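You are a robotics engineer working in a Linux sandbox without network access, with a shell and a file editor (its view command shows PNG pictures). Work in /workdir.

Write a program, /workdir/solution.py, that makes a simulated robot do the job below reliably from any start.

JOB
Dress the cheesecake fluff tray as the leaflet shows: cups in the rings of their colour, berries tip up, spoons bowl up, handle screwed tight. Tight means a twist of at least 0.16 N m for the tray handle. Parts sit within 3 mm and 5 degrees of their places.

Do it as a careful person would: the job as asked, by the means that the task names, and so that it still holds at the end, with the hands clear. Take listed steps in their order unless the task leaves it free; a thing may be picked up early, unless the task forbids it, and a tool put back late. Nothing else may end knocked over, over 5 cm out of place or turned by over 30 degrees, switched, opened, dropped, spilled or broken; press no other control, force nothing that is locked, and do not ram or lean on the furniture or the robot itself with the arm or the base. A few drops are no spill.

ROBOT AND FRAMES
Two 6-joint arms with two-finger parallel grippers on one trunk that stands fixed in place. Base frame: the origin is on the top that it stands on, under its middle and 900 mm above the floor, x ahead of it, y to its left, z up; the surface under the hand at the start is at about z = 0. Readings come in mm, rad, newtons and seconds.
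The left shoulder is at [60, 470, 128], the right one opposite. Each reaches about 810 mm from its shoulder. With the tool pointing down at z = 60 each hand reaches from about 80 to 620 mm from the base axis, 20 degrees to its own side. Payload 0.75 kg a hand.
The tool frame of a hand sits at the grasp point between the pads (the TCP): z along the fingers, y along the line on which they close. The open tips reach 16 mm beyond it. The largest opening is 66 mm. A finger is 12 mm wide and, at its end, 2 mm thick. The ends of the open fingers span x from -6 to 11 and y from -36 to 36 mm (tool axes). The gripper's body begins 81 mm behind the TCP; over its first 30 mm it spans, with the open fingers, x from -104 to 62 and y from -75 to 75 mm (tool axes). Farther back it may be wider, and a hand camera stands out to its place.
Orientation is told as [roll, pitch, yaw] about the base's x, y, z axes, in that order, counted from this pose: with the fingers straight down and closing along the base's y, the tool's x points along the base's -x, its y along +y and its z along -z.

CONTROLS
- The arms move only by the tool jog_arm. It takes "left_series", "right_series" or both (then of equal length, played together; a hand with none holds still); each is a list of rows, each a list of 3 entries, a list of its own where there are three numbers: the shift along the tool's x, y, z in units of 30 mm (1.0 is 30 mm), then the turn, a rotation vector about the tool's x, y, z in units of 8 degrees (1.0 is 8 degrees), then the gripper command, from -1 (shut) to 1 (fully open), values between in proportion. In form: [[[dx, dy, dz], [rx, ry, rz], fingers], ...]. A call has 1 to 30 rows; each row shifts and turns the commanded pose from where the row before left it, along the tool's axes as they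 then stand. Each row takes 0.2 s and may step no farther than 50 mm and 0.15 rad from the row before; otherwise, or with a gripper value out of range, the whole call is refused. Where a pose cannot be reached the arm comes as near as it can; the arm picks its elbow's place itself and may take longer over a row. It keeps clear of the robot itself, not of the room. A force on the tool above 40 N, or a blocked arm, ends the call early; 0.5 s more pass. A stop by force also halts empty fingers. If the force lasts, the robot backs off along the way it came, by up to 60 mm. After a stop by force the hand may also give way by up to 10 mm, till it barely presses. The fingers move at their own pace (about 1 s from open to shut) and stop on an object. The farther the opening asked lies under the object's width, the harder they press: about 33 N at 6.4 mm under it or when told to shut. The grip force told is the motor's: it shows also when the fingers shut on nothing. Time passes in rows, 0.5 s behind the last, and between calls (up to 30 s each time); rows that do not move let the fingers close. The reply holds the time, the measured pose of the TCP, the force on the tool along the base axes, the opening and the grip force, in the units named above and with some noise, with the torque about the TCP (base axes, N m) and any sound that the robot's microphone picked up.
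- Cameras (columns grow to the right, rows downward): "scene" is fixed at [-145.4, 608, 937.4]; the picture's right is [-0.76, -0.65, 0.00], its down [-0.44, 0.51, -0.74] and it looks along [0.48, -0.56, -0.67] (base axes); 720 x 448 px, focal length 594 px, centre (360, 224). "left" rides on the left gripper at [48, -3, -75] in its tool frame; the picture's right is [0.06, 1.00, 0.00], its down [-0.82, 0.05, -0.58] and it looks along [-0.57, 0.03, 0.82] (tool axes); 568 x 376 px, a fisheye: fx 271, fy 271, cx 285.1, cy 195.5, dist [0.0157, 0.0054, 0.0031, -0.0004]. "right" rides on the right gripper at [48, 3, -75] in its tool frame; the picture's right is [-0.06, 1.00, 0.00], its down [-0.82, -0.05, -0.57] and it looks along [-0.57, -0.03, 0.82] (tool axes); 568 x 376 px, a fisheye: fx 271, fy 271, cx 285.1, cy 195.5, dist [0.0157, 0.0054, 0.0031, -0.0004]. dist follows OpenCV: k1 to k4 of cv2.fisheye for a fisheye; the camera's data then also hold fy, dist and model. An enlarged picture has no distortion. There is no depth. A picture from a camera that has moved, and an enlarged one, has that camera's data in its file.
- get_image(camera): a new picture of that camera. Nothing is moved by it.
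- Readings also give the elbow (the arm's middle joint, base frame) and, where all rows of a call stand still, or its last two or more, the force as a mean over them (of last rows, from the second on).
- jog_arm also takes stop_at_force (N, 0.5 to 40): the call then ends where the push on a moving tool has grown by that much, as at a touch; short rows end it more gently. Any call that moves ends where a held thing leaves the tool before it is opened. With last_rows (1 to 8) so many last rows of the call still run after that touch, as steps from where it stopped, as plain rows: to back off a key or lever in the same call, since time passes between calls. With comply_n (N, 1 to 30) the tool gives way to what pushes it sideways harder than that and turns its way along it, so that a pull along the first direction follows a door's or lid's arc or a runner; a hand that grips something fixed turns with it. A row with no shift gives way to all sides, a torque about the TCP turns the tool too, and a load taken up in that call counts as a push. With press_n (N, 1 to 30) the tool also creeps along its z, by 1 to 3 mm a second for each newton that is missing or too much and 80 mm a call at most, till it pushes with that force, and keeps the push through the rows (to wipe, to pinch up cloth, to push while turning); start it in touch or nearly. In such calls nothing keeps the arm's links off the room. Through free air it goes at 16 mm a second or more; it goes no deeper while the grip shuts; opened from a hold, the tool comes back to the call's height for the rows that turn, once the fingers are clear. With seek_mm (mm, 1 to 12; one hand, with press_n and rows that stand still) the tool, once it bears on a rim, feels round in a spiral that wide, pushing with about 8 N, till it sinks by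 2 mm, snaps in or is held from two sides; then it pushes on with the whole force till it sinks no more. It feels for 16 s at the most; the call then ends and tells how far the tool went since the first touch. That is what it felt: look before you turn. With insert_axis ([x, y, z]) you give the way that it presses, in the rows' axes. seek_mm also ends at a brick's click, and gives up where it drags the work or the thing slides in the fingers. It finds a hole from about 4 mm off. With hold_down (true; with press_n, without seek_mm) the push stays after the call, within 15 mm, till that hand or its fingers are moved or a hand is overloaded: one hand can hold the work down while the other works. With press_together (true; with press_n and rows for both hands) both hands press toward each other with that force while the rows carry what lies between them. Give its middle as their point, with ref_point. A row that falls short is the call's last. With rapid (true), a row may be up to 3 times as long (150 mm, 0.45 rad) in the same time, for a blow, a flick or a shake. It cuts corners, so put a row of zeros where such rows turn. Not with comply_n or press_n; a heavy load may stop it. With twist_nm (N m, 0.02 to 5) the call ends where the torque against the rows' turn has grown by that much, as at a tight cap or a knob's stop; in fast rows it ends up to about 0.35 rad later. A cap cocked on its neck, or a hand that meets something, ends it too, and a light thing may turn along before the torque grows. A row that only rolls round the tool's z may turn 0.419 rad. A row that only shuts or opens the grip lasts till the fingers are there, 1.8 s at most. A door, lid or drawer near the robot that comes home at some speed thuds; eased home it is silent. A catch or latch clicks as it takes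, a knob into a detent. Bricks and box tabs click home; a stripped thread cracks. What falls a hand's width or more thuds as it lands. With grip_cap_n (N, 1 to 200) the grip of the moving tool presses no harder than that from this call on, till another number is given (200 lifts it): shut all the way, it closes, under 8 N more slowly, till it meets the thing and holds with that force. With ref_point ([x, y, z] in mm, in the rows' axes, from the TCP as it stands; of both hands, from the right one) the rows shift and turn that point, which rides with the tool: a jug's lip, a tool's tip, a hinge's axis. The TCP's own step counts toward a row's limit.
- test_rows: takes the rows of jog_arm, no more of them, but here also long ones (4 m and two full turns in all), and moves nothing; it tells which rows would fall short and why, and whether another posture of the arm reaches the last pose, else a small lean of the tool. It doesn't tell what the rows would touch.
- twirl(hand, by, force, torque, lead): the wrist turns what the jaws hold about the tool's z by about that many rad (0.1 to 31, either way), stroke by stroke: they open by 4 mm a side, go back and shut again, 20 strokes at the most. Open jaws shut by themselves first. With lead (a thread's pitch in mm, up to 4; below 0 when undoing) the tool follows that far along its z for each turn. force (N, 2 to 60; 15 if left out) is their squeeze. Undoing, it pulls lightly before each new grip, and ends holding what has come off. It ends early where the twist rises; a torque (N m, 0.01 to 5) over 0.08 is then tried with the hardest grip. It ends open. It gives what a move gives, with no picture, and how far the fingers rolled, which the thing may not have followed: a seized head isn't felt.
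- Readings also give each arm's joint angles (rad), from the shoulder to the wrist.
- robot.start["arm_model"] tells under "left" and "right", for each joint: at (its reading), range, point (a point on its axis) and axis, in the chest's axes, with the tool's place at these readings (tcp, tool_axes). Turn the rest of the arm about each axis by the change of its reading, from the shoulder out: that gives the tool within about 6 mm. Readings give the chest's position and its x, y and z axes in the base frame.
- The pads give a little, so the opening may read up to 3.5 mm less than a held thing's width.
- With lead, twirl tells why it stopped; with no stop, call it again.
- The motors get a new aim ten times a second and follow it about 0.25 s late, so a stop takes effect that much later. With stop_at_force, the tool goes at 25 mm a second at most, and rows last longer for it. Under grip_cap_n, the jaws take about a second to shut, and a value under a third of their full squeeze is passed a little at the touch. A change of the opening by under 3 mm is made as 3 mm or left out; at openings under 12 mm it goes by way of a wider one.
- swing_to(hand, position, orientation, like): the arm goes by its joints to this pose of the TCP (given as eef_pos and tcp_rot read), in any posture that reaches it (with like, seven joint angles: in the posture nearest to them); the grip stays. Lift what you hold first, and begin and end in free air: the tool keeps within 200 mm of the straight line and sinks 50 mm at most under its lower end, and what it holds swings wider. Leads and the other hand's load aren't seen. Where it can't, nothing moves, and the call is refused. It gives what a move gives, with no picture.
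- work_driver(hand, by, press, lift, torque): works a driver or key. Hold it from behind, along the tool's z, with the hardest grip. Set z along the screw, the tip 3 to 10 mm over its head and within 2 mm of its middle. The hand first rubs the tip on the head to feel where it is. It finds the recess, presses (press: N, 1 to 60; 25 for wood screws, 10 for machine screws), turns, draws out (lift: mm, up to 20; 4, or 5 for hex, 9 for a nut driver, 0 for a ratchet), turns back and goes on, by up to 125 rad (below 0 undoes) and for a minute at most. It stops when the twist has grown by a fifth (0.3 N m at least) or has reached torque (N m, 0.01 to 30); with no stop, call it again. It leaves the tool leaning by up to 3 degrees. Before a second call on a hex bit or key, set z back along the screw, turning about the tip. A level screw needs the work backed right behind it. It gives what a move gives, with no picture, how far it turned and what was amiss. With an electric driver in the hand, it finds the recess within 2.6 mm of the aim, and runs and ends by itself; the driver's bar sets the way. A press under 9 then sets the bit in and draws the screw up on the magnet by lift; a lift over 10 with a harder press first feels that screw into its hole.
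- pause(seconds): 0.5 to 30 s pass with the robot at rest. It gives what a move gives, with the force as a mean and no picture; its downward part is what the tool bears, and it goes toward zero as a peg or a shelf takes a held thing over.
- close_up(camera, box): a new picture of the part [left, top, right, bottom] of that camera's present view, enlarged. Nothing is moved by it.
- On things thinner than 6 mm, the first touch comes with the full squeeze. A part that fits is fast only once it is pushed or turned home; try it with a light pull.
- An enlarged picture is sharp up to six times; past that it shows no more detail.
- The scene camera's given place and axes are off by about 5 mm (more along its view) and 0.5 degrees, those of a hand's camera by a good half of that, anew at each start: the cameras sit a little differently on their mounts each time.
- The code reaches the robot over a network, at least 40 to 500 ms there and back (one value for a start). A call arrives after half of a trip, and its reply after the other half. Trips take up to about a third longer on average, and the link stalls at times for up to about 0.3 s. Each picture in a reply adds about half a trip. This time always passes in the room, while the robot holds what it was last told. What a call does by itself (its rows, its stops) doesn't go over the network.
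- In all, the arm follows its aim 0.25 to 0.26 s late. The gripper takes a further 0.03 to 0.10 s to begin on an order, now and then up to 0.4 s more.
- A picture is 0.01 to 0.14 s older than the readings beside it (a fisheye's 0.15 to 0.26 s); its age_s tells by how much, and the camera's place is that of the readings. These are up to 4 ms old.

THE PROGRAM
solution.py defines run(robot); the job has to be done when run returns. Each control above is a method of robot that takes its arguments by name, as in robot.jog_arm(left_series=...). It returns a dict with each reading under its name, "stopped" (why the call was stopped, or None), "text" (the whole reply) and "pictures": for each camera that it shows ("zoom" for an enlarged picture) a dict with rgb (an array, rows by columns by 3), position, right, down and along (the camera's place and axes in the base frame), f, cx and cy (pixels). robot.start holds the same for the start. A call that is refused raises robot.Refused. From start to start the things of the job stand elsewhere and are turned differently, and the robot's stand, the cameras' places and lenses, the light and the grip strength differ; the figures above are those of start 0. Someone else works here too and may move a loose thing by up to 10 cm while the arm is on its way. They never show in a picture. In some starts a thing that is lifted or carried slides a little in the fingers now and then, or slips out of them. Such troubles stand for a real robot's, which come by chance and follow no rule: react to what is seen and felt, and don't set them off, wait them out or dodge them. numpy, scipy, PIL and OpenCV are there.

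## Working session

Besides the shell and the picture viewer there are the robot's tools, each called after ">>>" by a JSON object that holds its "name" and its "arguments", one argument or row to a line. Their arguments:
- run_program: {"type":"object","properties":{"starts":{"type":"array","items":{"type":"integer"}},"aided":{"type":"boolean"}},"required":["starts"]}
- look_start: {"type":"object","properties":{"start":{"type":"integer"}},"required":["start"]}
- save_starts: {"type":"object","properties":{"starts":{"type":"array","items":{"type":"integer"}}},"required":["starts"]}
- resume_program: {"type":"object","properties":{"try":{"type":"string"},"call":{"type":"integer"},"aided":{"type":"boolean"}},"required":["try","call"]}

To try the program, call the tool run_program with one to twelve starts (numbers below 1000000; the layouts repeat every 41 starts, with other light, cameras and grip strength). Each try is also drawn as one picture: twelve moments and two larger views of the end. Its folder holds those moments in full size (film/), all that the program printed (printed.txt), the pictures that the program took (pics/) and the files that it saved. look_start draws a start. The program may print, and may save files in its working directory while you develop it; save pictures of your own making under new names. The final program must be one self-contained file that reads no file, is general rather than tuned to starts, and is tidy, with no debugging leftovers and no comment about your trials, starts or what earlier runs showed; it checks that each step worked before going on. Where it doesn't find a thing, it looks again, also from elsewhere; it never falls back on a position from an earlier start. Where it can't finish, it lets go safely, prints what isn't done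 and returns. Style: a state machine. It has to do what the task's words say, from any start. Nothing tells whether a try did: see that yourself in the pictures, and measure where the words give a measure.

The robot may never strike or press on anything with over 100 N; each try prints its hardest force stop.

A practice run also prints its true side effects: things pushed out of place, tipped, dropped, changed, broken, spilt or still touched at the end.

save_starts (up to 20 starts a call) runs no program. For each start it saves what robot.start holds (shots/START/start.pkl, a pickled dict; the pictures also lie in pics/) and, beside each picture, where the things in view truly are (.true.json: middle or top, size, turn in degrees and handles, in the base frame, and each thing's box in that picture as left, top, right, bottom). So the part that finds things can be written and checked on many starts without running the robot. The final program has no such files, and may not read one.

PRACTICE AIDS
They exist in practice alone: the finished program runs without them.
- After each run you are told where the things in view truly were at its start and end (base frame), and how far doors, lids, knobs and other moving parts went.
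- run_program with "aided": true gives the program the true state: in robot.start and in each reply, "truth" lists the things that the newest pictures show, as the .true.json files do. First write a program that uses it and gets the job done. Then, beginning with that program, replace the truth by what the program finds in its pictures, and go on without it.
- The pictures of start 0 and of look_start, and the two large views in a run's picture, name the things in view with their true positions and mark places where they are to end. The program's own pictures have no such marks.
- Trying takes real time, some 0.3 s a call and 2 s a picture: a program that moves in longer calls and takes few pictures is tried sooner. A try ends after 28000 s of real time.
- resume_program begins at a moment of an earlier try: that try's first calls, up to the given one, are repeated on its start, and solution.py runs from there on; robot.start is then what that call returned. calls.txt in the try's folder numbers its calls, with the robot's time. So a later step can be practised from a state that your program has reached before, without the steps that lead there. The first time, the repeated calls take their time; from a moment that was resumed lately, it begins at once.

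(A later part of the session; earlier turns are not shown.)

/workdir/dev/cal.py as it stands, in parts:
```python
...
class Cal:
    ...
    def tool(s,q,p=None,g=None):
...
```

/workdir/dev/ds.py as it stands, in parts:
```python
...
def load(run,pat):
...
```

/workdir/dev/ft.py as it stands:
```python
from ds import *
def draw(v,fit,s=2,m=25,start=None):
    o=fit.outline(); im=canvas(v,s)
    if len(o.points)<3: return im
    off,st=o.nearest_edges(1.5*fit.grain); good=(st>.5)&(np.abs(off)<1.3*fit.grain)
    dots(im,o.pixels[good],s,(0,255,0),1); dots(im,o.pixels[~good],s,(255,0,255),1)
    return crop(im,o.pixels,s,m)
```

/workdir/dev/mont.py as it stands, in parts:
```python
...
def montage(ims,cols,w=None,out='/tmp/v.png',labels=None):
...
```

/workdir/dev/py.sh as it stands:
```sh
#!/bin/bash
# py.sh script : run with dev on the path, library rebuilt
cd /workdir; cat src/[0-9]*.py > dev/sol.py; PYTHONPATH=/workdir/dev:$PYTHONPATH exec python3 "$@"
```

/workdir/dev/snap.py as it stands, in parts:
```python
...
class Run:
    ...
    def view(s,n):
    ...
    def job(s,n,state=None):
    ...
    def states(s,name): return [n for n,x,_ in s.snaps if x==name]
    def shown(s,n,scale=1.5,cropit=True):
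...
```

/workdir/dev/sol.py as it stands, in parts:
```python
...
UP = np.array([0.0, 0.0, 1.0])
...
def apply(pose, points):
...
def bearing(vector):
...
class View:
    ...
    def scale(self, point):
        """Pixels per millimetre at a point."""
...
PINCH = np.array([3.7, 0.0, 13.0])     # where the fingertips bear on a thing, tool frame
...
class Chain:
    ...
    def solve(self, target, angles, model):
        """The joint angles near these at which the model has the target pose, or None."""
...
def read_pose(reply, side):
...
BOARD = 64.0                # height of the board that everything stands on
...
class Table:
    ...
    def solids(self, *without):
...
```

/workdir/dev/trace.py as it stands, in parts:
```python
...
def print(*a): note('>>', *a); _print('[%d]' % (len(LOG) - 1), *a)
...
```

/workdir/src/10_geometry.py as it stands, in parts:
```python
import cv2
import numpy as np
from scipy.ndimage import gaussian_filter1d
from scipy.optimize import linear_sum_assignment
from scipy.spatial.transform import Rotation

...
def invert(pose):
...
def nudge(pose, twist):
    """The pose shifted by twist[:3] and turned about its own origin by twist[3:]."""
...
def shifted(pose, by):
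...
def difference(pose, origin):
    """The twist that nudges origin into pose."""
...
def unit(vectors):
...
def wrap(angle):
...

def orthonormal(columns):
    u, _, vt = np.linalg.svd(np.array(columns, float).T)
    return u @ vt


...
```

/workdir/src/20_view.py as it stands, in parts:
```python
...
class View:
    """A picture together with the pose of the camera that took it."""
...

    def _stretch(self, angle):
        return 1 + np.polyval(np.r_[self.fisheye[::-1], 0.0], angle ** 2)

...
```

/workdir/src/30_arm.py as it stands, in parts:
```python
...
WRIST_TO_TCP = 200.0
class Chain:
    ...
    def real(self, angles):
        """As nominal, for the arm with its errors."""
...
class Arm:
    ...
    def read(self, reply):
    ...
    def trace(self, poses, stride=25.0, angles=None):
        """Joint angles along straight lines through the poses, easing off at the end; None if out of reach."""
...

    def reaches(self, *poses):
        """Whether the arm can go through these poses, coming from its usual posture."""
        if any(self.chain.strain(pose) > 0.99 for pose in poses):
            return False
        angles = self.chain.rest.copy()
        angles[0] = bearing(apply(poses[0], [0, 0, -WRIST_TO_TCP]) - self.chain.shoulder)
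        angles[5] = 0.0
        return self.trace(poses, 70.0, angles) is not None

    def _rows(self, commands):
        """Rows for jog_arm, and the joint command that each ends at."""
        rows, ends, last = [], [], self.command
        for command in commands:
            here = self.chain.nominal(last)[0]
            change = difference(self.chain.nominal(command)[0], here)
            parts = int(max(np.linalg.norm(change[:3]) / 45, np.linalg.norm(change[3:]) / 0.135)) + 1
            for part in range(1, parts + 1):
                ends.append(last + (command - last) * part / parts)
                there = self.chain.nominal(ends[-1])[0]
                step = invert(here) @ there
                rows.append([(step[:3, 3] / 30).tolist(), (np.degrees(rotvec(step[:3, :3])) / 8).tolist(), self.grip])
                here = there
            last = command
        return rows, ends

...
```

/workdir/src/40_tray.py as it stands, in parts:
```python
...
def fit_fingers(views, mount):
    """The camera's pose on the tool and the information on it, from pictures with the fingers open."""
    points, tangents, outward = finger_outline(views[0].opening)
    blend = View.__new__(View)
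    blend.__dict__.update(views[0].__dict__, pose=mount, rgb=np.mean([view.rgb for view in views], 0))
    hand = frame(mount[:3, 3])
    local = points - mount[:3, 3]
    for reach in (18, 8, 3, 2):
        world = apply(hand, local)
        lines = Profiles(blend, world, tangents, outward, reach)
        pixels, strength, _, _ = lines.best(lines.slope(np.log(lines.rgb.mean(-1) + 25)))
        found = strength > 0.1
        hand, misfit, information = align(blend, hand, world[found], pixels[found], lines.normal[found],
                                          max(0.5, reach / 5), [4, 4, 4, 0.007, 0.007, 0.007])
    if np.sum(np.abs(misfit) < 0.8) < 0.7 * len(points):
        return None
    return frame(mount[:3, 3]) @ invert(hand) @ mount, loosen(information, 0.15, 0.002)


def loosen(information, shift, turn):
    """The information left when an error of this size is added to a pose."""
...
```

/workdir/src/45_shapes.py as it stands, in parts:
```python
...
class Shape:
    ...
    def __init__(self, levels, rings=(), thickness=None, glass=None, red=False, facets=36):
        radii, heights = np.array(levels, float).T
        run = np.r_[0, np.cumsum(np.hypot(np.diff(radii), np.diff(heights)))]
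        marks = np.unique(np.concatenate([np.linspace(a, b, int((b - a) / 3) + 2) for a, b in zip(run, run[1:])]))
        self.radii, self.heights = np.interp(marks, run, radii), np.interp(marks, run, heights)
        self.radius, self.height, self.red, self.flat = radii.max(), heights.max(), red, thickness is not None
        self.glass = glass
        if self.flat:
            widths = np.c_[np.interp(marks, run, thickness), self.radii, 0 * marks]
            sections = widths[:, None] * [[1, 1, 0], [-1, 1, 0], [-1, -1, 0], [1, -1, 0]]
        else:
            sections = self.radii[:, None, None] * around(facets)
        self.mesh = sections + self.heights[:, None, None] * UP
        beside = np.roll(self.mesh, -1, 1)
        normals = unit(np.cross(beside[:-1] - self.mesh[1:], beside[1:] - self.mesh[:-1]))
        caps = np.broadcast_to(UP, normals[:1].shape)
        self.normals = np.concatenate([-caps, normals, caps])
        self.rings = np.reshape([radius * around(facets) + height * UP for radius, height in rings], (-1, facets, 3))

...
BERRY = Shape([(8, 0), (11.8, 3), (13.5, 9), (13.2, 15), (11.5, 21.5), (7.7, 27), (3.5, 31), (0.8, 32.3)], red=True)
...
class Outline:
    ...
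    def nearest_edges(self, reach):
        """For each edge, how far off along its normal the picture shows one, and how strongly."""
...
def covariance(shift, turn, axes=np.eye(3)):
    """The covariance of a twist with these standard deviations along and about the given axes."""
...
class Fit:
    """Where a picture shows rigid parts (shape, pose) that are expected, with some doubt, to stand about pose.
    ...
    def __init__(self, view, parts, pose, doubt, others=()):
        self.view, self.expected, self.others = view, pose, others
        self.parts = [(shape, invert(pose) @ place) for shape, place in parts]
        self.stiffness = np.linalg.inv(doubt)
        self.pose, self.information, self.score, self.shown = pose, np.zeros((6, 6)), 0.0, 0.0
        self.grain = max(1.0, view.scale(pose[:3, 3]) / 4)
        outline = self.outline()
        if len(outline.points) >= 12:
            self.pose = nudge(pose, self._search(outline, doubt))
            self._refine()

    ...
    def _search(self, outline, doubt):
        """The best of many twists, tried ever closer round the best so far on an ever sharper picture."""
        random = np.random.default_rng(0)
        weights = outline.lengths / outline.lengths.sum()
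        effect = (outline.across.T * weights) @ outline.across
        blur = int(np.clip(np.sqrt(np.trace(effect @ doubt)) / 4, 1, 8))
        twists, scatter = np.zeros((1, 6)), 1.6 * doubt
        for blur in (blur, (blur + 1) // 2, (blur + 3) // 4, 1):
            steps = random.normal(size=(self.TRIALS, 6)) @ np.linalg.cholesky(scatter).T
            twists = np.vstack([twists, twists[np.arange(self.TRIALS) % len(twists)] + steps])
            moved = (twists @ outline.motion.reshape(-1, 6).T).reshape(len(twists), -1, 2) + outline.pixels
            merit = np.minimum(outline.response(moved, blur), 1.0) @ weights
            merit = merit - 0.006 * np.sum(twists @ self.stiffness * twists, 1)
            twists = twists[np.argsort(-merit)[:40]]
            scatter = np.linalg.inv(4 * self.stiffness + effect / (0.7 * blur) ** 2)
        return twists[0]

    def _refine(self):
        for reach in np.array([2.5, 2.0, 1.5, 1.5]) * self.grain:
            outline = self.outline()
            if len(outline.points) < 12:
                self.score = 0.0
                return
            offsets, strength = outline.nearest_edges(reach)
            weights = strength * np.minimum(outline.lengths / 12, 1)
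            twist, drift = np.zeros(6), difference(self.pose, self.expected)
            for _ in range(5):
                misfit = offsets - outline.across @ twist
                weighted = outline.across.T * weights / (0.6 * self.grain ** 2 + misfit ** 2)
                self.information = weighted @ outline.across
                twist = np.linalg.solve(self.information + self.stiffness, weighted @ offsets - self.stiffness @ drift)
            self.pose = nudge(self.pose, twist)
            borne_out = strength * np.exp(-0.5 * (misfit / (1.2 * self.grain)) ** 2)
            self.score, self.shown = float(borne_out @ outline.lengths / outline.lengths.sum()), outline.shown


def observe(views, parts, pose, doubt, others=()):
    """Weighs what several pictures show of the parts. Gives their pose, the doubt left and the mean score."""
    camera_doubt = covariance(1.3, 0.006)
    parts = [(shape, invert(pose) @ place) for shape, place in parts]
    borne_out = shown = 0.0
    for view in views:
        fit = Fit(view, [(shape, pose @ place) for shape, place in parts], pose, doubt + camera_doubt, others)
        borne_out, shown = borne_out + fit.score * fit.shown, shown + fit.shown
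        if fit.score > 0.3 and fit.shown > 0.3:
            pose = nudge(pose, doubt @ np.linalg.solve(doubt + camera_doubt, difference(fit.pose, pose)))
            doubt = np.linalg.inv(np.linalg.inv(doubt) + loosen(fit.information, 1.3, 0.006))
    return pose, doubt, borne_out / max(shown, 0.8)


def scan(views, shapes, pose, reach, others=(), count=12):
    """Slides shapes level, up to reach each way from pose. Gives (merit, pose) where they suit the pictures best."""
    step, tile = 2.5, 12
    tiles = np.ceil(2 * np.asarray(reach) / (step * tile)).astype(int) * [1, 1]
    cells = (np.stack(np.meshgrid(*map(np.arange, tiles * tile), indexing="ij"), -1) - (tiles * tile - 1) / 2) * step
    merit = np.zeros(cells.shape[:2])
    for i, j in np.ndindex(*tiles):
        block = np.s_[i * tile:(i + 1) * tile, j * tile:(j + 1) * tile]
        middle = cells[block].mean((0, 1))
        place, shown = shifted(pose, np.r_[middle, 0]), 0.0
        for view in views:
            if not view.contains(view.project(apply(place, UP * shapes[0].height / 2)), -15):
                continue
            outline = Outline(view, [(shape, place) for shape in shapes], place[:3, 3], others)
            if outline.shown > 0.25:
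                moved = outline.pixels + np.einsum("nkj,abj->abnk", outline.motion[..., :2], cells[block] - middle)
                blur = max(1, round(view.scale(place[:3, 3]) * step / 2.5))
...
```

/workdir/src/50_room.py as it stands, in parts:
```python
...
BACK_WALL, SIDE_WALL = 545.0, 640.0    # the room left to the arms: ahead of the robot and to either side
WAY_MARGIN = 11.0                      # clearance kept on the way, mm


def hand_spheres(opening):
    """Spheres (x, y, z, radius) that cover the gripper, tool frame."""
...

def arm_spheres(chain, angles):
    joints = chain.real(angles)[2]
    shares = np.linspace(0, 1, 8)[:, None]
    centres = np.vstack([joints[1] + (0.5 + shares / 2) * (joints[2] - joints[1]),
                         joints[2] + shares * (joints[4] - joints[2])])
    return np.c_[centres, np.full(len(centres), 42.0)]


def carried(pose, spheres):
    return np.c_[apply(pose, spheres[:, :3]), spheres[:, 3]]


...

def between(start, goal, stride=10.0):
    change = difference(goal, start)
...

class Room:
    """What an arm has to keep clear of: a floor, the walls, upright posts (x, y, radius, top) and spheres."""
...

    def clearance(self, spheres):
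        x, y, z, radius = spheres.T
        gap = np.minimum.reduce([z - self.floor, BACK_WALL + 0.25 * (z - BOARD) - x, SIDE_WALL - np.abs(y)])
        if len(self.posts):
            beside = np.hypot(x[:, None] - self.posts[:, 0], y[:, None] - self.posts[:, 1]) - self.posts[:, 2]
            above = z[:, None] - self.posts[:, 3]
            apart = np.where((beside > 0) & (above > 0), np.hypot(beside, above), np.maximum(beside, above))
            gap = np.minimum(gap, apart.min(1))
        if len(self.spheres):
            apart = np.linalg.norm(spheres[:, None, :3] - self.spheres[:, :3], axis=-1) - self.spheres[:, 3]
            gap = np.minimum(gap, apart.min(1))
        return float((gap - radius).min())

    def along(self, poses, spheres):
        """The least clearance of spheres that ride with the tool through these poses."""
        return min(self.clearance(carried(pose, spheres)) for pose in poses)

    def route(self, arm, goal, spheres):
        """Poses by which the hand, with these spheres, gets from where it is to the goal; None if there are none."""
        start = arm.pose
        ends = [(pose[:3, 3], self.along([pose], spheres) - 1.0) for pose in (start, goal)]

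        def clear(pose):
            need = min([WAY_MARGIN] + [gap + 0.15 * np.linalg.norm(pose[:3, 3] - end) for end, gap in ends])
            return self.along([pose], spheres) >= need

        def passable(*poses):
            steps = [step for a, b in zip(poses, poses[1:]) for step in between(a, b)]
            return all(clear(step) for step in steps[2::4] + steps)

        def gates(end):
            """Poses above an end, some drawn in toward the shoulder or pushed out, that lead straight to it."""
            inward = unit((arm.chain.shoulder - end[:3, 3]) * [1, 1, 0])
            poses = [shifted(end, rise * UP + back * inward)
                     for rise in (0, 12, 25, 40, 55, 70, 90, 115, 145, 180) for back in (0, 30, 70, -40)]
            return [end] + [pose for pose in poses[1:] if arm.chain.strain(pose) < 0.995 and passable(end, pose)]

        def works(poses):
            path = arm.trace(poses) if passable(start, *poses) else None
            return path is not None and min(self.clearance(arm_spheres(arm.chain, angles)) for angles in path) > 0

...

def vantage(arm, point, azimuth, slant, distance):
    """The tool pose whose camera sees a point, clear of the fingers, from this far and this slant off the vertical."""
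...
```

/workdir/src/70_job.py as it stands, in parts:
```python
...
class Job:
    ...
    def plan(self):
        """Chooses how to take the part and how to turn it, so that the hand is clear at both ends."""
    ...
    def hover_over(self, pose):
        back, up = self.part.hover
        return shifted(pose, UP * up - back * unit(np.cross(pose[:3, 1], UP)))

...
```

View /tmp/v.png

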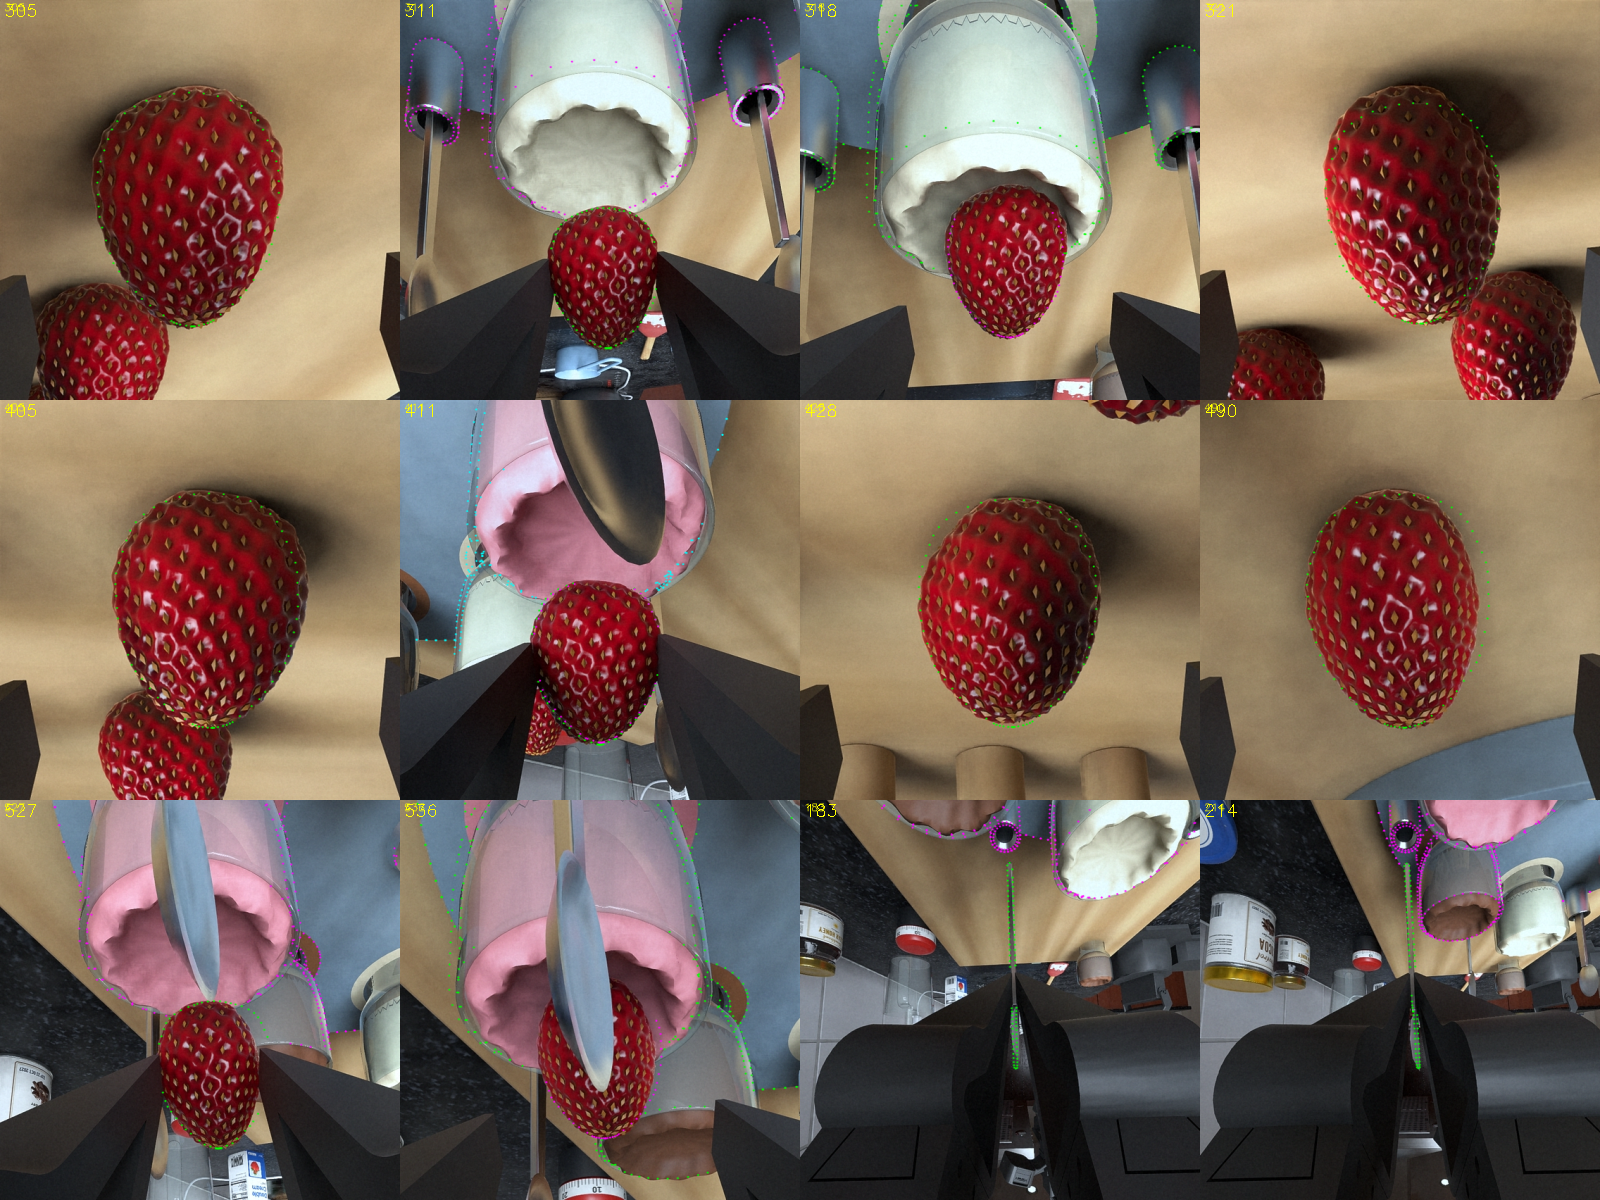

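```bash
cd /workdir && cat > /tmp/a.py <<'EOF'
from snap import *
L=pickle.load(open('/workdir/runs/021_start0/log.pkl','rb'))[0]
for n in range(550,633):
    e=L[n]; r=e['reply']
    if e['name']=='jog_arm':
        P=read_pose(r,'right'); print(n,len(e['args']['right_series']),e['args'].get('grip_cap_n',''),r['right_width'],r['right_grip_force'],apply(P,PINCH),'%.0f'%np.degrees(bearing(np.cross(P[:3,1],UP))),'%.2f %.2f'%(-np.array(r['right_wrist_torque'])@P[:3,2],r['right_wrist_torque'][2]),r['right_contact_force'])
r=Run('021')
import glob
f=sorted(glob.glob('/workdir/runs/021_start0/film/*'))[-4:]; print(f)
montage([r.shown(541,1),r.shown(550,1)]+[cv2.imread(x) for x in f[-2:]],2,700)
EOF
dev/py.sh /tmp/a.py
```

```text
551 3  28.5 33.1 [320.2  -5.1 231.1] 60 0.04 0.06 [5.8, 10.3, 3.7]
552 2  28.5 32.9 [320.   -5.4 231.8] 60 0.07 0.05 [-5.0, -8.9, -5.6]
553 2  28.5 33.3 [319.6  -4.9 231.8] 60 0.03 0.03 [-2.9, -8.6, -5.0]
554 2  28.5 32.6 [319.6  -4.8 232. ] 60 0.00 -0.02 [-3.9, -7.7, -4.7]
555 2  28.5 33.0 [319.3  -4.  231.9] 60 0.01 0.02 [-4.2, -9.2, -6.4]
556 4  28.5 33.3 [320.   -4.3 221.2] 60 0.04 0.02 [4.7, 9.4, 2.4]
557 3 200 42.2 0.0 [320.1  -4.3 221.3] 60 0.02 0.01 [5.4, 8.6, 2.0]
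558 14  42.2 0.2 [321.3  -5.7 215.5] 114 0.01 -0.06 [-7.9, -9.4, -5.0]
559 3 8 28.5 8.4 [322.5  -5.6 215.3] 114 -0.03 -0.02 [-5.3, -4.8, 0.6]
560 24  28.5 8.0 [321.1  -4.6 215. ] 5 -0.03 0.10 [-1.3, -10.6, 0.3]
561 3 200 41.6 0.1 [318.8  -3.3 215.3] 5 0.05 0.09 [-2.6, -6.5, -3.3]
562 25  41.6 0.1 [321.5  -5.3 214.5] 114 -0.06 -0.12 [-7.3, -9.3, -4.2]
563 3 8 28.8 6.1 [322.4  -5.6 214.5] 114 -0.03 -0.04 [-5.3, -5.2, 0.0]
564 24  28.8 6.4 [320.6  -4.4 214.1] 5 0.01 0.11 [-2.7, -10.9, 0.5]
565 3 200 41.6 0.1 [319.1  -4.  214.9] 5 0.05 0.13 [-3.6, -11.1, -4.5]
566 25  41.6 0.0 [321.9  -5.  215. ] 114 -0.00 -0.09 [-7.6, -9.9, -4.5]
567 2  41.6 0.1 [320.9  -6.4 214.8] 114 0.02 -0.02 [5.4, 6.8, 1.2]
568 2  41.6 0.2 [320.8  -5.9 215.4] 114 -0.01 0.00 [-5.2, -7.3, -4.2]
569 3 8 29.1 5.8 [321.8  -5.1 215.8] 114 -0.09 -0.14 [-3.7, -6.6, -0.6]
570 24  28.5 9.1 [320.4  -4.9 214.1] 5 0.02 0.11 [-2.4, -10.0, -0.9]
571 3 200 42.2 0.1 [319.4  -4.7 215. ] 5 0.03 0.05 [-3.0, -7.2, -1.4]
572 25  42.2 0.2 [320.9  -7.1 215.4] 114 -0.01 -0.11 [-7.5, -9.2, -5.5]
573 2  42.2 0.0 [321.6  -5.4 214.7] 114 -0.01 -0.03 [-4.7, -7.1, -3.5]
574 3 8 28.8 4.9 [321.7  -5.1 214.8] 114 0.01 0.06 [-0.9, -1.8, 2.8]
575 24  28.5 8.2 [321.8  -4.9 213.6] 5 -0.00 0.11 [-3.1, -13.3, -0.5]
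576 3 200 42.2 0.1 [319.6  -3.3 215.2] 5 0.03 0.03 [-1.6, -4.7, -2.0]
577 25  42.2 0.1 [322.3  -5.4 215.1] 114 0.04 -0.04 [-5.7, -6.8, -3.2]
578 2  42.2 0.1 [320.5  -5.4 214.5] 114 0.01 0.10 [9.4, 10.7, 3.8]
579 2  42.2 0.1 [321.7  -5.7 215.3] 114 0.03 0.01 [-7.6, -10.2, -4.3]
580 3 8 29.1 5.2 [321.8  -5.3 214.8] 114 0.01 0.00 [-4.3, -5.3, 0.1]
581 24  28.8 5.0 [320.7  -4.8 214. ] 5 0.03 0.11 [-3.6, -12.8, -5.9]
582 3 200 41.9 0.0 [319.5  -4.1 214.1] 5 -0.00 -0.08 [-0.2, 0.1, 1.8]
583 25  41.9 0.1 [322.1  -5.8 216. ] 114 0.01 -0.07 [-7.6, -9.7, -5.1]
584 2  41.9 0.0 [321.6  -5.4 216.2] 114 -0.01 0.06 [5.1, 5.4, 2.7]
585 3 8 29.1 6.6 [321.7  -5.5 216.2] 114 0.01 0.11 [7.6, 8.1, 2.5]
586 24  29.1 6.9 [321.7  -4.9 215.9] 5 0.05 0.12 [-3.0, -11.1, -0.6]
587 3 200 41.9 0.2 [320.1  -4.2 215.7] 5 0.02 0.01 [-1.9, -5.1, -1.5]
588 25  41.9 0.0 [321.7  -5.6 214.6] 114 0.01 -0.09 [-8.2, -9.1, -6.1]
589 2  41.9 0.1 [322.   -5.3 215.5] 114 0.01 -0.07 [-7.4, -9.5, -4.7]
590 2  41.9 0.1 [321.9  -5.4 217. ] 114 -0.04 0.06 [8.3, 10.6, 4.1]
591 2  41.9 0.0 [321.8  -5.5 217. ] 114 0.02 0.10 [8.5, 9.5, 3.7]
592 3 8 28.8 5.4 [320.9  -4.7 216. ] 114 -0.02 -0.04 [4.2, 6.2, 0.7]
593 24  28.8 5.3 [321.4  -5.1 215.8] 5 0.06 0.15 [-2.8, -12.6, -0.1]
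594 3 200 41.9 0.0 [320.7  -3.5 215.9] 5 0.03 0.08 [-3.4, -8.9, -4.7]
595 25  41.9 0.1 [322.5  -4.9 215.2] 114 -0.01 -0.07 [-7.9, -8.6, -5.4]
596 2  41.9 0.1 [321.4  -4.5 215.4] 114 0.01 0.04 [6.9, 8.5, 2.2]
597 2  41.9 0.1 [321.4  -4.6 215.5] 114 -0.05 -0.08 [6.7, 9.2, 2.2]
598 2  41.9 0.0 [321.4  -4.8 215.6] 114 0.03 0.00 [6.4, 8.0, 2.6]
599 3 8 29.1 7.6 [321.5  -5.6 216.2] 114 0.04 0.02 [3.8, 9.2, -0.2]
600 24  29.1 7.4 [321.2  -5.2 215.7] 5 0.06 0.13 [-2.6, -10.7, 0.8]
601 3 200 42.2 0.0 [319.6  -4.  216. ] 5 0.00 0.07 [-3.0, -9.8, -3.9]
602 25  42.2 0.0 [321.1  -6.2 215.7] 114 -0.01 -0.09 [-8.6, -9.1, -4.7]
603 2  42.2 0.1 [322.   -5.2 215.4] 114 0.02 -0.08 [-6.6, -9.1, -6.1]
604 2  42.2 0.0 [320.2  -5.7 215.6] 114 0.01 -0.04 [1.3, 1.1, -2.6]
605 2  42.2 0.0 [321.4  -6.2 215.6] 114 -0.02 -0.04 [-8.0, -8.6, -5.6]
606 2  42.2 0.0 [321.7  -5.6 215.6] 114 0.00 -0.06 [-7.5, -9.9, -4.7]
607 3 8 29.4 4.7 [321.2  -5.2 215.4] 114 -0.02 -0.05 [-3.2, -6.2, -0.2]
608 24  29.1 5.1 [321.8  -5.2 214.5] 5 0.02 0.12 [-2.6, -12.7, -0.5]
609 3 200 42.2 0.1 [320.2  -3.3 216.3] 5 0.01 0.08 [-4.1, -11.5, -4.8]
610 25  42.2 0.1 [321.6  -4.9 215.3] 114 -0.01 -0.08 [-7.4, -8.1, -5.1]
611 2  42.2 0.1 [320.5  -6.7 215.2] 114 -0.00 -0.07 [1.7, 3.0, -1.2]
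612 2  42.2 0.0 [321.6  -5.9 215.4] 114 0.05 0.03 [-8.2, -9.9, -4.4]
613 3 8 29.1 6.2 [321.5  -5.7 215.4] 114 0.04 0.10 [-1.0, -1.9, 3.9]
614 24  29.1 5.3 [322.4  -4.8 214.8] 5 0.03 0.13 [-2.1, -11.6, -0.3]
615 3 200 41.9 0.1 [319.5  -3.1 214.8] 5 -0.03 -0.06 [-2.2, -6.2, -2.3]
616 25  41.9 0.1 [322.2  -5.4 215.9] 114 -0.03 -0.09 [-4.7, -7.0, -2.6]
617 2  41.9 0.0 [320.9  -5.1 216.2] 114 0.03 0.13 [6.3, 7.4, 2.7]
618 3 8 29.1 5.5 [320.9  -5.2 216.4] 114 -0.01 0.08 [7.2, 9.9, -0.1]
619 24  29.1 6.0 [320.9  -5.1 216.3] 6 0.11 0.21 [-2.9, -12.1, -0.6]
620 3 200 42.2 0.0 [319.6  -3.7 216.3] 5 0.02 -0.01 [-2.1, -5.9, -2.8]
621 25  42.2 0.1 [322.2  -5.6 215.9] 114 -0.05 -0.13 [-6.6, -7.9, -3.7]
622 2  42.2 0.0 [320.7  -5.8 217. ] 114 -0.00 0.08 [4.6, 5.1, 2.2]
623 2  42.2 0.2 [321.4  -5.2 213. ] 114 0.02 -0.03 [-5.0, -6.8, -3.3]
624 2  42.2 0.0 [321.2  -5.5 214.2] 114 -0.00 -0.03 [-6.7, -8.5, -5.2]
625 3 200 28.2 33.1 [321.2  -5.5 214.3] 114 0.01 -0.10 [-7.8, -9.3, 1.2]
626 4  28.2 33.1 [321.3  -5.4 214.7] 105 0.16 0.29 [9.8, 10.8, 1.9]
627 4  28.2 33.4 [321.7  -5.3 215. ] 95 0.23 0.36 [8.3, 10.5, 1.0]
628 5  28.5 32.8 [321.8  -5.5 215.2] 85 0.21 0.36 [7.0, 9.8, 2.3]
629 4  28.2 33.6 [321.6  -5.4 215.3] 76 0.33 0.44 [8.2, 10.5, 2.7]
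630 3 200 42.2 0.0 [320.9  -6.2 215.6] 74 0.02 0.02 [2.3, 4.6, -0.5]
631 7  42.2 0.0 [317.5 -21.5 264.5] 74 0.03 -0.03 [4.2, 7.1, 1.3]
632 16  42.2 0.2 [ 301.7 -364.   303.2] 23 -0.00 0.00 [6.4, 3.0, 4.5]
['/workdir/runs/021_start0/film/08_759s.png', '/workdir/runs/021_start0/film/09_938s.png', '/workdir/runs/021_start0/film/10_1285s.png', '/workdir/runs/021_start0/film/11_1491s.png']
```

View /tmp/v.png

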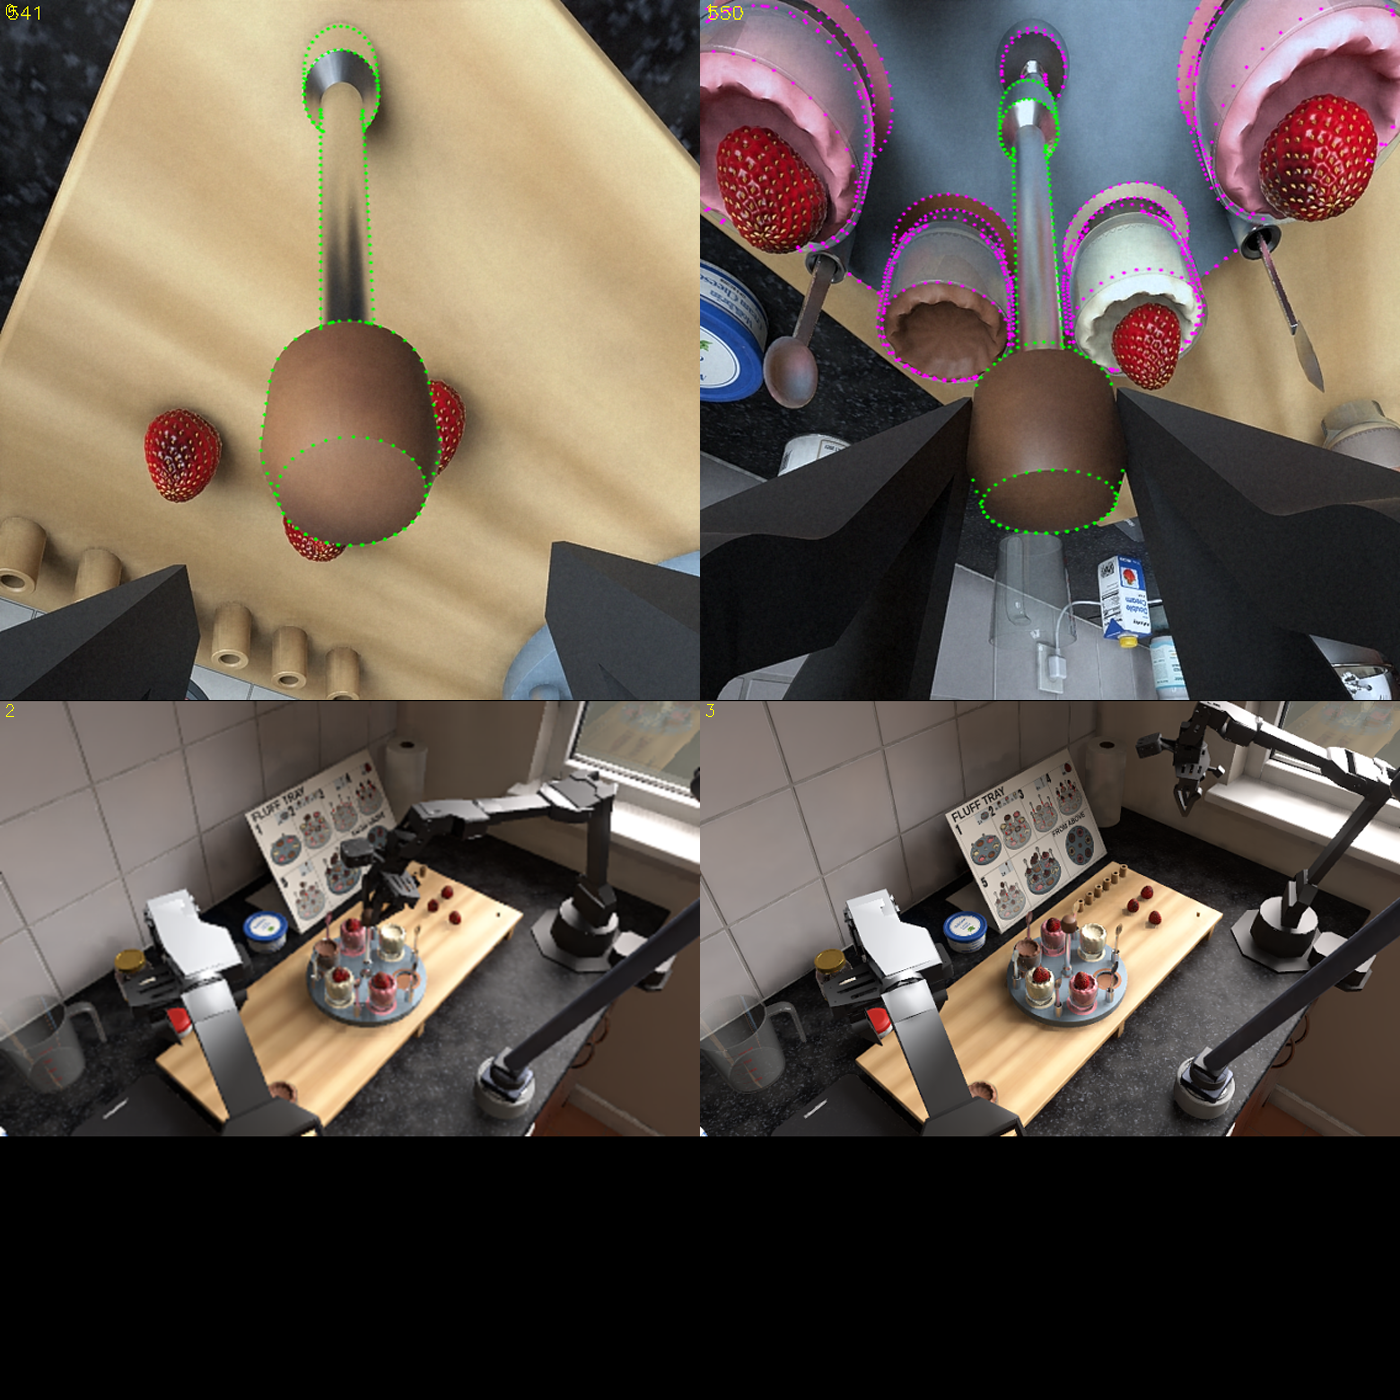

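```bash
cd /workdir && python3 - <<'EOF'
import re
def sub(path, old, new, count=1):
    s=open(path).read(); assert s.count(old)>=1,(path,old[:60]); assert count!=1 or s.count(old)==1,(path,old[:60],s.count(old)); open(path,'w').write(s.replace(old,new))
open('dev/ed.py','w').write('''def sub(path, old, new):
    path='/workdir/'+path; s=open(path).read(); assert s.count(old)==1,(path,old[:80],s.count(old)); open(path,'w').write(s.replace(old,new))
def cut(path, start, end, new):
    path='/workdir/'+path; s=open(path).read(); assert s.count(start)==1,(path,start,s.count(start)); i=s.index(start); j=s.index(end,i+1) if end else len(s); open(path,'w').write(s[:i]+new+s[j:])
''')
EOF
cat > /tmp/e.py <<'EOF'
from ed import *
cut('src/30_arm.py','    def reaches(self','    def _rows','''    def reach(self, *poses):
        """Joint angles at each of these poses when the arm comes from its usual posture; None if out of reach."""
        if any(self.chain.strain(pose) > 0.99 for pose in poses):
            return None
        angles, postures = self.chain.rest.copy(), []
        angles[0] = bearing(apply(poses[0], [0, 0, -WRIST_TO_TCP]) - self.chain.shoulder)
        angles[5] = 0.0
        for pose in poses:
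            path = self.trace([pose], 70.0, angles)
            if path is None:
                return None
            angles = path[-1]
            postures.append(angles)
        return postures

''')
cut('src/50_room.py','def arm_spheres','def carried','''def arm_spheres(chain, angles):
    """Spheres that cover the arm from above its shoulder to its wrist."""
    joints = chain.real(angles)[2]
    shares = np.linspace(0, 1, 8)[:, None]
    centres = np.vstack([joints[1] + (0.5 + shares / 2) * (joints[2] - joints[1]),
                         joints[2] + shares * (joints[4] - joints[2])])
    return np.c_[centres, np.full(len(centres), 42.0)]


''')
sub('src/50_room.py','''WAY_MARGIN = 11.0                      # clearance kept on the way, mm
''','''WAY_MARGIN = 11.0                      # clearance kept on the way, mm
IDLE_HAND = np.array([[0, 0, -20, 55], [0, 0, -90, 90], [-90, 0, -114, 45], [0, 0, -170, 55]], float)
''')
cut('src/50_room.py','    def clearance','def vantage','''    def clearance(self, spheres):
        """The least gap between these spheres and the room, up to a little over the margin."""
        centres, radii = spheres[:, :3], spheres[:, 3]
        x, y, z = centres.T
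        gap = min(WAY_MARGIN + 2, (z - radii).min() - self.floor, SIDE_WALL - (np.abs(y) + radii).max(),
                  BACK_WALL + (0.25 * (z - BOARD) - x - radii).min())
        low = z - radii < self.posts[:, 3].max(initial=0) + gap
        if low.any():
            x, y, z, radius = spheres[low].T[..., None]
            near = (self.posts[:, 3] + gap > (z - radius).min()) & overlap(self.posts[:, :3], spheres[low], gap)
            px, py, girth, top = self.posts[near].T
            beside, above = np.hypot(x - px, y - py) - girth, z - top
            apart = np.where((beside > 0) & (above > 0), np.hypot(beside, above), np.maximum(beside, above))
            gap = (apart - radius).min(initial=gap)
        near = self.spheres[overlap(self.spheres[:, [0, 1, 3]], spheres, gap)]
        return float((cdist(centres, near[:, :3]) - radii[:, None] - near[:, 3]).min(initial=gap))

    def along(self, poses, spheres):
        """The least clearance of spheres that ride with the tool through these poses."""
        return min(self.clearance(carried(pose, spheres)) for pose in poses)

    def admits(self, arm, path):
        """Whether there is a path of joint angles and the arm's links are clear all along it."""
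        return path is not None and all(self.clearance(arm_spheres(arm.chain, angles)) > 0 for angles in path)

    def route(self, arm, goal, spheres):
        """Poses by which the hand, with these spheres, gets from where it is to the goal; None if there are none."""
        start = arm.pose
        ends = [(pose[:3, 3], self.along([pose], spheres) - 1.0) for pose in (start, goal)]
        if ends[1][1] < -1 or not self.admits(arm, arm.reach(goal)):
            return None

        def clear(pose):
            need = min([WAY_MARGIN] + [gap + 0.15 * np.linalg.norm(pose[:3, 3] - end) for end, gap in ends])
            return self.along([pose], spheres) >= need

        def passable(*poses):
            return all(clear(step) for stride in (45.0, 10.0)
                       for a, b in zip(poses, poses[1:]) for step in between(a, b, stride))

        def gates(end):
            """Poses above an end, some drawn in toward the shoulder or pushed out, that lead straight to it."""
            inward = unit((arm.chain.shoulder - end[:3, 3]) * [1, 1, 0])
            poses = [shifted(end, rise * UP + back * inward)
                     for rise in (0, 12, 25, 40, 55, 70, 90, 115, 145, 180) for back in (0, 30, 70, -40)]
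            return [end] + [pose for pose in poses[1:] if arm.chain.strain(pose) < 0.995 and passable(end, pose)]

        def ways():
            yield [start, goal]
            sideways = np.cross(UP, unit((goal - start)[:3, 3] * [1, 1, 0]))
            options = []
            for first, last, detour in product(gates(start), gates(goal), (0, 50, -50, 120, -120)):
                legs = np.linalg.norm(np.diff([pose[:3, 3] for pose in (start, first, last, goal)], axis=0), axis=1)
                options.append((legs @ [1.5, 1, 1.5] + 1.5 * abs(detour), first, detour, last))
            for _, first, detour, last in sorted(options, key=lambda option: option[0]):
                middle = shifted(nudge(first, difference(last, first) / 2), detour * sideways)
                yield [first] + [middle] * (detour != 0) + [last]

        for way in islice((way for way in ways() if passable(*way)), 150):
            poses = [pose for pose in way if pose is not start and pose is not goal] + [goal]
            if self.admits(arm, arm.trace(poses)):
                return poses
        return None

    def postures(self, arm, choices, opening, way_in):
        """Of (penalty, tool pose, ...) choices, those that the arm can take by their way in, the best first."""
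        spheres, rated = hand_spheres(opening), []
        for choice in choices:
            penalty, pose = choice[:2]
            askew = abs(wrap(bearing(facing(pose)) - bearing(pose[:3, 3] - arm.chain.shoulder)))
            if askew < 1.9 and self.along([pose], spheres) > 2:
                way = way_in(pose)
                gap = self.along([step for a, b in zip(way, way[1:]) for step in between(a, b, 13.0)], spheres)
                strain = max(0.0, max(arm.chain.strain(step) for step in way) - 0.94)
                if gap > 2:
                    rated.append((min(gap, 9) - 100 * strain - 1.5 * askew - penalty, way, choice))
        for _, way, choice in sorted(rated, key=lambda entry: -entry[0]):
            if self.admits(arm, arm.reach(*way)):
                yield choice


''')
sub('src/50_room.py','class Room:','''def overlap(discs, spheres, gap):
    """Which discs (x, y, radius) come within a gap of the box that holds the spheres in plan."""
    low, high = (spheres[:, :2] - spheres[:, 3:]).min(0), (spheres[:, :2] + spheres[:, 3:]).max(0)
    return np.all((discs[:, :2] + discs[:, 2:] + gap > low) & (discs[:, :2] - discs[:, 2:] - gap < high), 1)


class Room:''')
sub('src/50_room.py','def between(start, goal, stride=10.0):','def between(start, goal, stride):')
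sub('src/10_geometry.py','import cv2\n','from itertools import islice, product\n\nimport cv2\n')
sub('src/10_geometry.py','from scipy.spatial.transform','from scipy.spatial.distance import cdist\nfrom scipy.spatial.transform')
sub('src/10_geometry.py','def orthonormal','''def facing(tool):
    """The level way in which a hand leans."""
    return unit(np.cross(tool[:3, 1], UP))


def orthonormal''')
# roughness
sub('src/45_shapes.py','''        self.glass = glass
''','''        self.glass, self.roughness = glass, 0.9 if red else 0.25
''')
sub('src/45_shapes.py','view.scale(pose[:3, 3]) / 4)','view.scale(pose[:3, 3]) * parts[0][0].roughness)')
sub('src/45_shapes.py','''        for blur in (blur, (blur + 1) // 2, (blur + 3) // 4, 1):
''','''        for blur in np.maximum([blur, (blur + 1) // 2, (blur + 3) // 4, 1], int(self.grain / 2)).tolist():
''')
EOF
PYTHONPATH=dev python3 /tmp/e.py && sed -i 's/unit(np.cross(pose\[:3, 1\], UP))/facing(pose)/' src/70_job.py && cat > /tmp/a.py <<'EOF'
from snap import *
r=Run('021')
for n in [305,321,405,428,490,522]:
    j=r.job(max(m for m in r.states('approach') if m<n),'approach'); v=r.view(n); p=j.part
    t=time.time(); f=Fit(v,[(BERRY,p.pose)],p.pose,covariance([2.5,2.5,1.3],[.01,.01,0]),j.table.solids(p)); print(n,'%.2f'%f.score,f.pose[:3,3],'%.2f'%(time.time()-t))
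j=r.job(317,'check'); print([ (q.pose[:2,3]) for q in j.table.parts if q.name=='berry'])
EOF
dev/py.sh /tmp/a.py
```

```text
305 0.80 [ 278.3 -339.5   65.8] 0.12
321 0.72 [ 278.6 -274.    63.3] 0.08
405 0.77 [ 276.6 -213.1   65.5] 0.07
428 0.80 [ 339.4 -276.1   64.5] 0.09
490 0.80 [ 341.2 -213.7   63.5] 0.09
522 0.80 [ 341.5 -213.4   63.5] 0.09
[array([ 279.4, -213.5]), array([ 278.2, -274.8]), array([ 339.8, -338.7]), array([ 340.1, -276.9]), array([325.1,  66.4]), array([ 340.6, -214.4])]
```

```bash
cd /workdir && cat > /tmp/e.py <<'EOF'
from ed import *
cut('src/45_shapes.py','    def _refine(self):','def scan','''    def _refine(self):
        """Least squares on the nearest edges, allowing the outline to be a little wider or more oval than modelled."""
        stiffness = np.diag(np.r_[np.zeros(6), np.full(3, self.play ** -2)])
        stiffness[:6, :6] = self.stiffness
        for reach in np.array([2.5, 2.0, 1.5, 1.5]) * self.grain:
            outline = self.outline()
            if len(outline.points) < 12:
                self.score = 0.0
                return
            offsets, strength = outline.nearest_edges(reach)
            weights = strength * np.minimum(outline.lengths / 12, 1)
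            x, y = outline.normals.T
            effect = np.c_[outline.across, np.ones(len(x)), x ** 2 - y ** 2, 2 * x * y]
            change, drift = np.zeros(9), np.r_[difference(self.pose, self.expected), np.zeros(3)]
            for _ in range(5):
                misfit = offsets - effect @ change
                weighted = effect.T * weights / (0.6 * self.grain ** 2 + misfit ** 2)
                normal = weighted @ effect + stiffness
                change = np.linalg.solve(normal, weighted @ offsets - stiffness @ drift)
            self.pose = nudge(self.pose, change[:6])
            self.information = np.linalg.inv(np.linalg.inv(normal)[:6, :6]) - self.stiffness
            borne_out = strength * np.exp(-0.5 * (misfit / (1.2 * self.grain)) ** 2)
            self.score, self.shown = float(borne_out @ outline.lengths / outline.lengths.sum()), outline.shown


def observe(views, parts, pose, doubt, others=(), camera=(1.3, 0.006)):
    """Weighs what several pictures show of the parts. Gives their pose, the doubt left and the mean score.

    camera tells how far each picture's pose may be off, in mm and rad.
    """
    camera_doubt = covariance(*camera)
    parts = [(shape, invert(pose) @ place) for shape, place in parts]
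    borne_out = shown = 0.0
    for view in views:
        fit = Fit(view, [(shape, pose @ place) for shape, place in parts], pose, doubt + camera_doubt, others)
        borne_out, shown = borne_out + fit.score * fit.shown, shown + fit.shown
        if fit.score > 0.3 and fit.shown > 0.3:
            pose = nudge(pose, doubt @ np.linalg.solve(doubt + camera_doubt, difference(fit.pose, pose)))
            doubt = np.linalg.inv(np.linalg.inv(doubt) + loosen(fit.information, *camera))
    return pose, doubt, borne_out / max(shown, 0.6)


''')
sub('src/45_shapes.py','''        self.grain = max(1.0, view.scale(pose[:3, 3]) * parts[0][0].roughness)
''','''        roughness = view.scale(pose[:3, 3]) * parts[0][0].roughness
        self.grain, self.play = max(1.0, roughness), roughness if parts[0][0].red else 0.1
''')
sub('src/20_view.py','''    def _stretch(self''','''    def moved(self, by):
        """The same picture, with its camera and hand moved."""
        view = copy(self)
        view.pose, view.hand = by @ self.pose, by @ self.hand
        return view

    def _stretch(self''')
sub('src/10_geometry.py','from itertools','from copy import copy\nfrom itertools')
sub('src/40_tray.py','''    blend = View.__new__(View)
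    blend.__dict__.update(views[0].__dict__, pose=mount, rgb=np.mean([view.rgb for view in views], 0))
''','''    blend = copy(views[0])
    blend.pose, blend.rgb = mount, np.mean([view.rgb for view in views], 0)
''')
EOF
PYTHONPATH=dev python3 /tmp/e.py && dev/py.sh /tmp/a.py; grep -n "hand_rotation\|stride\|def " dev/o2.py | head -60; sed -n '/def screw/,/^def /p' dev/o2.py
```

```text
305 0.80 [ 277.4 -337.    64.3] 0.06
321 0.82 [ 278.3 -273.9   63.8] 0.07
405 0.80 [ 278.9 -212.6   64.1] 0.06
428 0.86 [ 340.4 -275.8   64. ] 0.07
490 0.93 [ 341.1 -214.2   64. ] 0.06
522 0.93 [ 341.4 -213.9   64. ] 0.06
[array([ 279.4, -213.5]), array([ 278.2, -274.8]), array([ 339.8, -338.7]), array([ 340.1, -276.9]), array([325.1,  66.4]), array([ 340.6, -214.4])]
2:def truth(tap):
5:def near(tap, name, p=None, far=30):
12:def go(arm, room, goal, load=None):
18:def body(a): return np.vstack([carried(a.pose, hand_spheres(a.opening)), arm_spheres(a.chain, a.angles)])
20:def keep(tap, tag, v, **info):
22:def survey(tap, arm, tray, room):
27:        goal = frame(np.array([c[0]-20, c[1]+sg*50, z]) - heading(a) * back, hand_rotation(a, np.radians(tilt)))
39:def overview(tap, arm, c, room):
42:        try: go(arm, room, frame([x, c[1] + sg * y, 320], hand_rotation(np.radians(az), np.radians(tilt))))
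46:def posture(arm, room, point, opening, tilt, rise):
58:    def __init__(s, tap): s.tap = tap; s.k = 0; s.things = []; s.sync()
59:    def sync(s):
71:    def at(s, name, p):
74:def job(tap):
84:        def wrapjog(arm=arm, jog=arm._jog):
85:            def f(rows, **o):
93:    def dropped(arm, what, t, e):
99:    def slid(arm, what, t, held, h):
123:        L.move(shifted(grasp, UP*35), grasp, stride=15); L.settle(grasp, within=(1,1,2)); W.sync()
133:        L.move(L.aimed(shifted(put, UP*15), pt), stride=12); L.settle(shifted(put, UP*15), pt, (0.8, 0.8, 3)); slid(L, 'cup %d' % i, t, held, 33.5)
134:        L.move(L.aimed(shifted(put, -UP*2), pt), stride=5, free=False)
136:        L.move(shifted(put, UP*45), stride=15)
150:        R.move(grasp, stride=12); R.settle(grasp); W.sync()
154:        R.move(R.aimed(shifted(grasp, UP*45)), stride=10)
159:        R.move(R.aimed(shifted(put, UP*8), pt), stride=12); R.settle(shifted(put, UP*8), pt, (0.6, 0.6, 2.5)); slid(R, 'spoon %d' % i, t, held, 51.5)
160:        R.move(R.aimed(shifted(put, -UP*27), pt), stride=5, free=False)
162:        R.move(shifted(R.pose, [0, -35, 25]), stride=15)
177:        R.move(shifted(grasp, UP*20), grasp, stride=10); R.settle(grasp)
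181:        R.move(R.aimed(shifted(grasp, UP*30)), stride=10)
186:        R.move(R.aimed(shifted(put, UP*8), pt), stride=12); R.settle(shifted(put, UP*8), pt, (0.7, 0.7, 2.5)); slid(R, 'berry %d' % i, t, held, 16.5)
187:        R.move(R.aimed(shifted(put, -UP*0.5), pt), stride=4, free=False)
189:        R.move(shifted(R.pose, UP*35), stride=15); R.set_opening(42)
197:        R.move(shifted(grasp, UP*25), grasp, stride=10); R.settle(grasp, within=(.5,.5,1))
201:        R.move(R.aimed(shifted(grasp, UP*30)), stride=10)
210:def run(robot):
```

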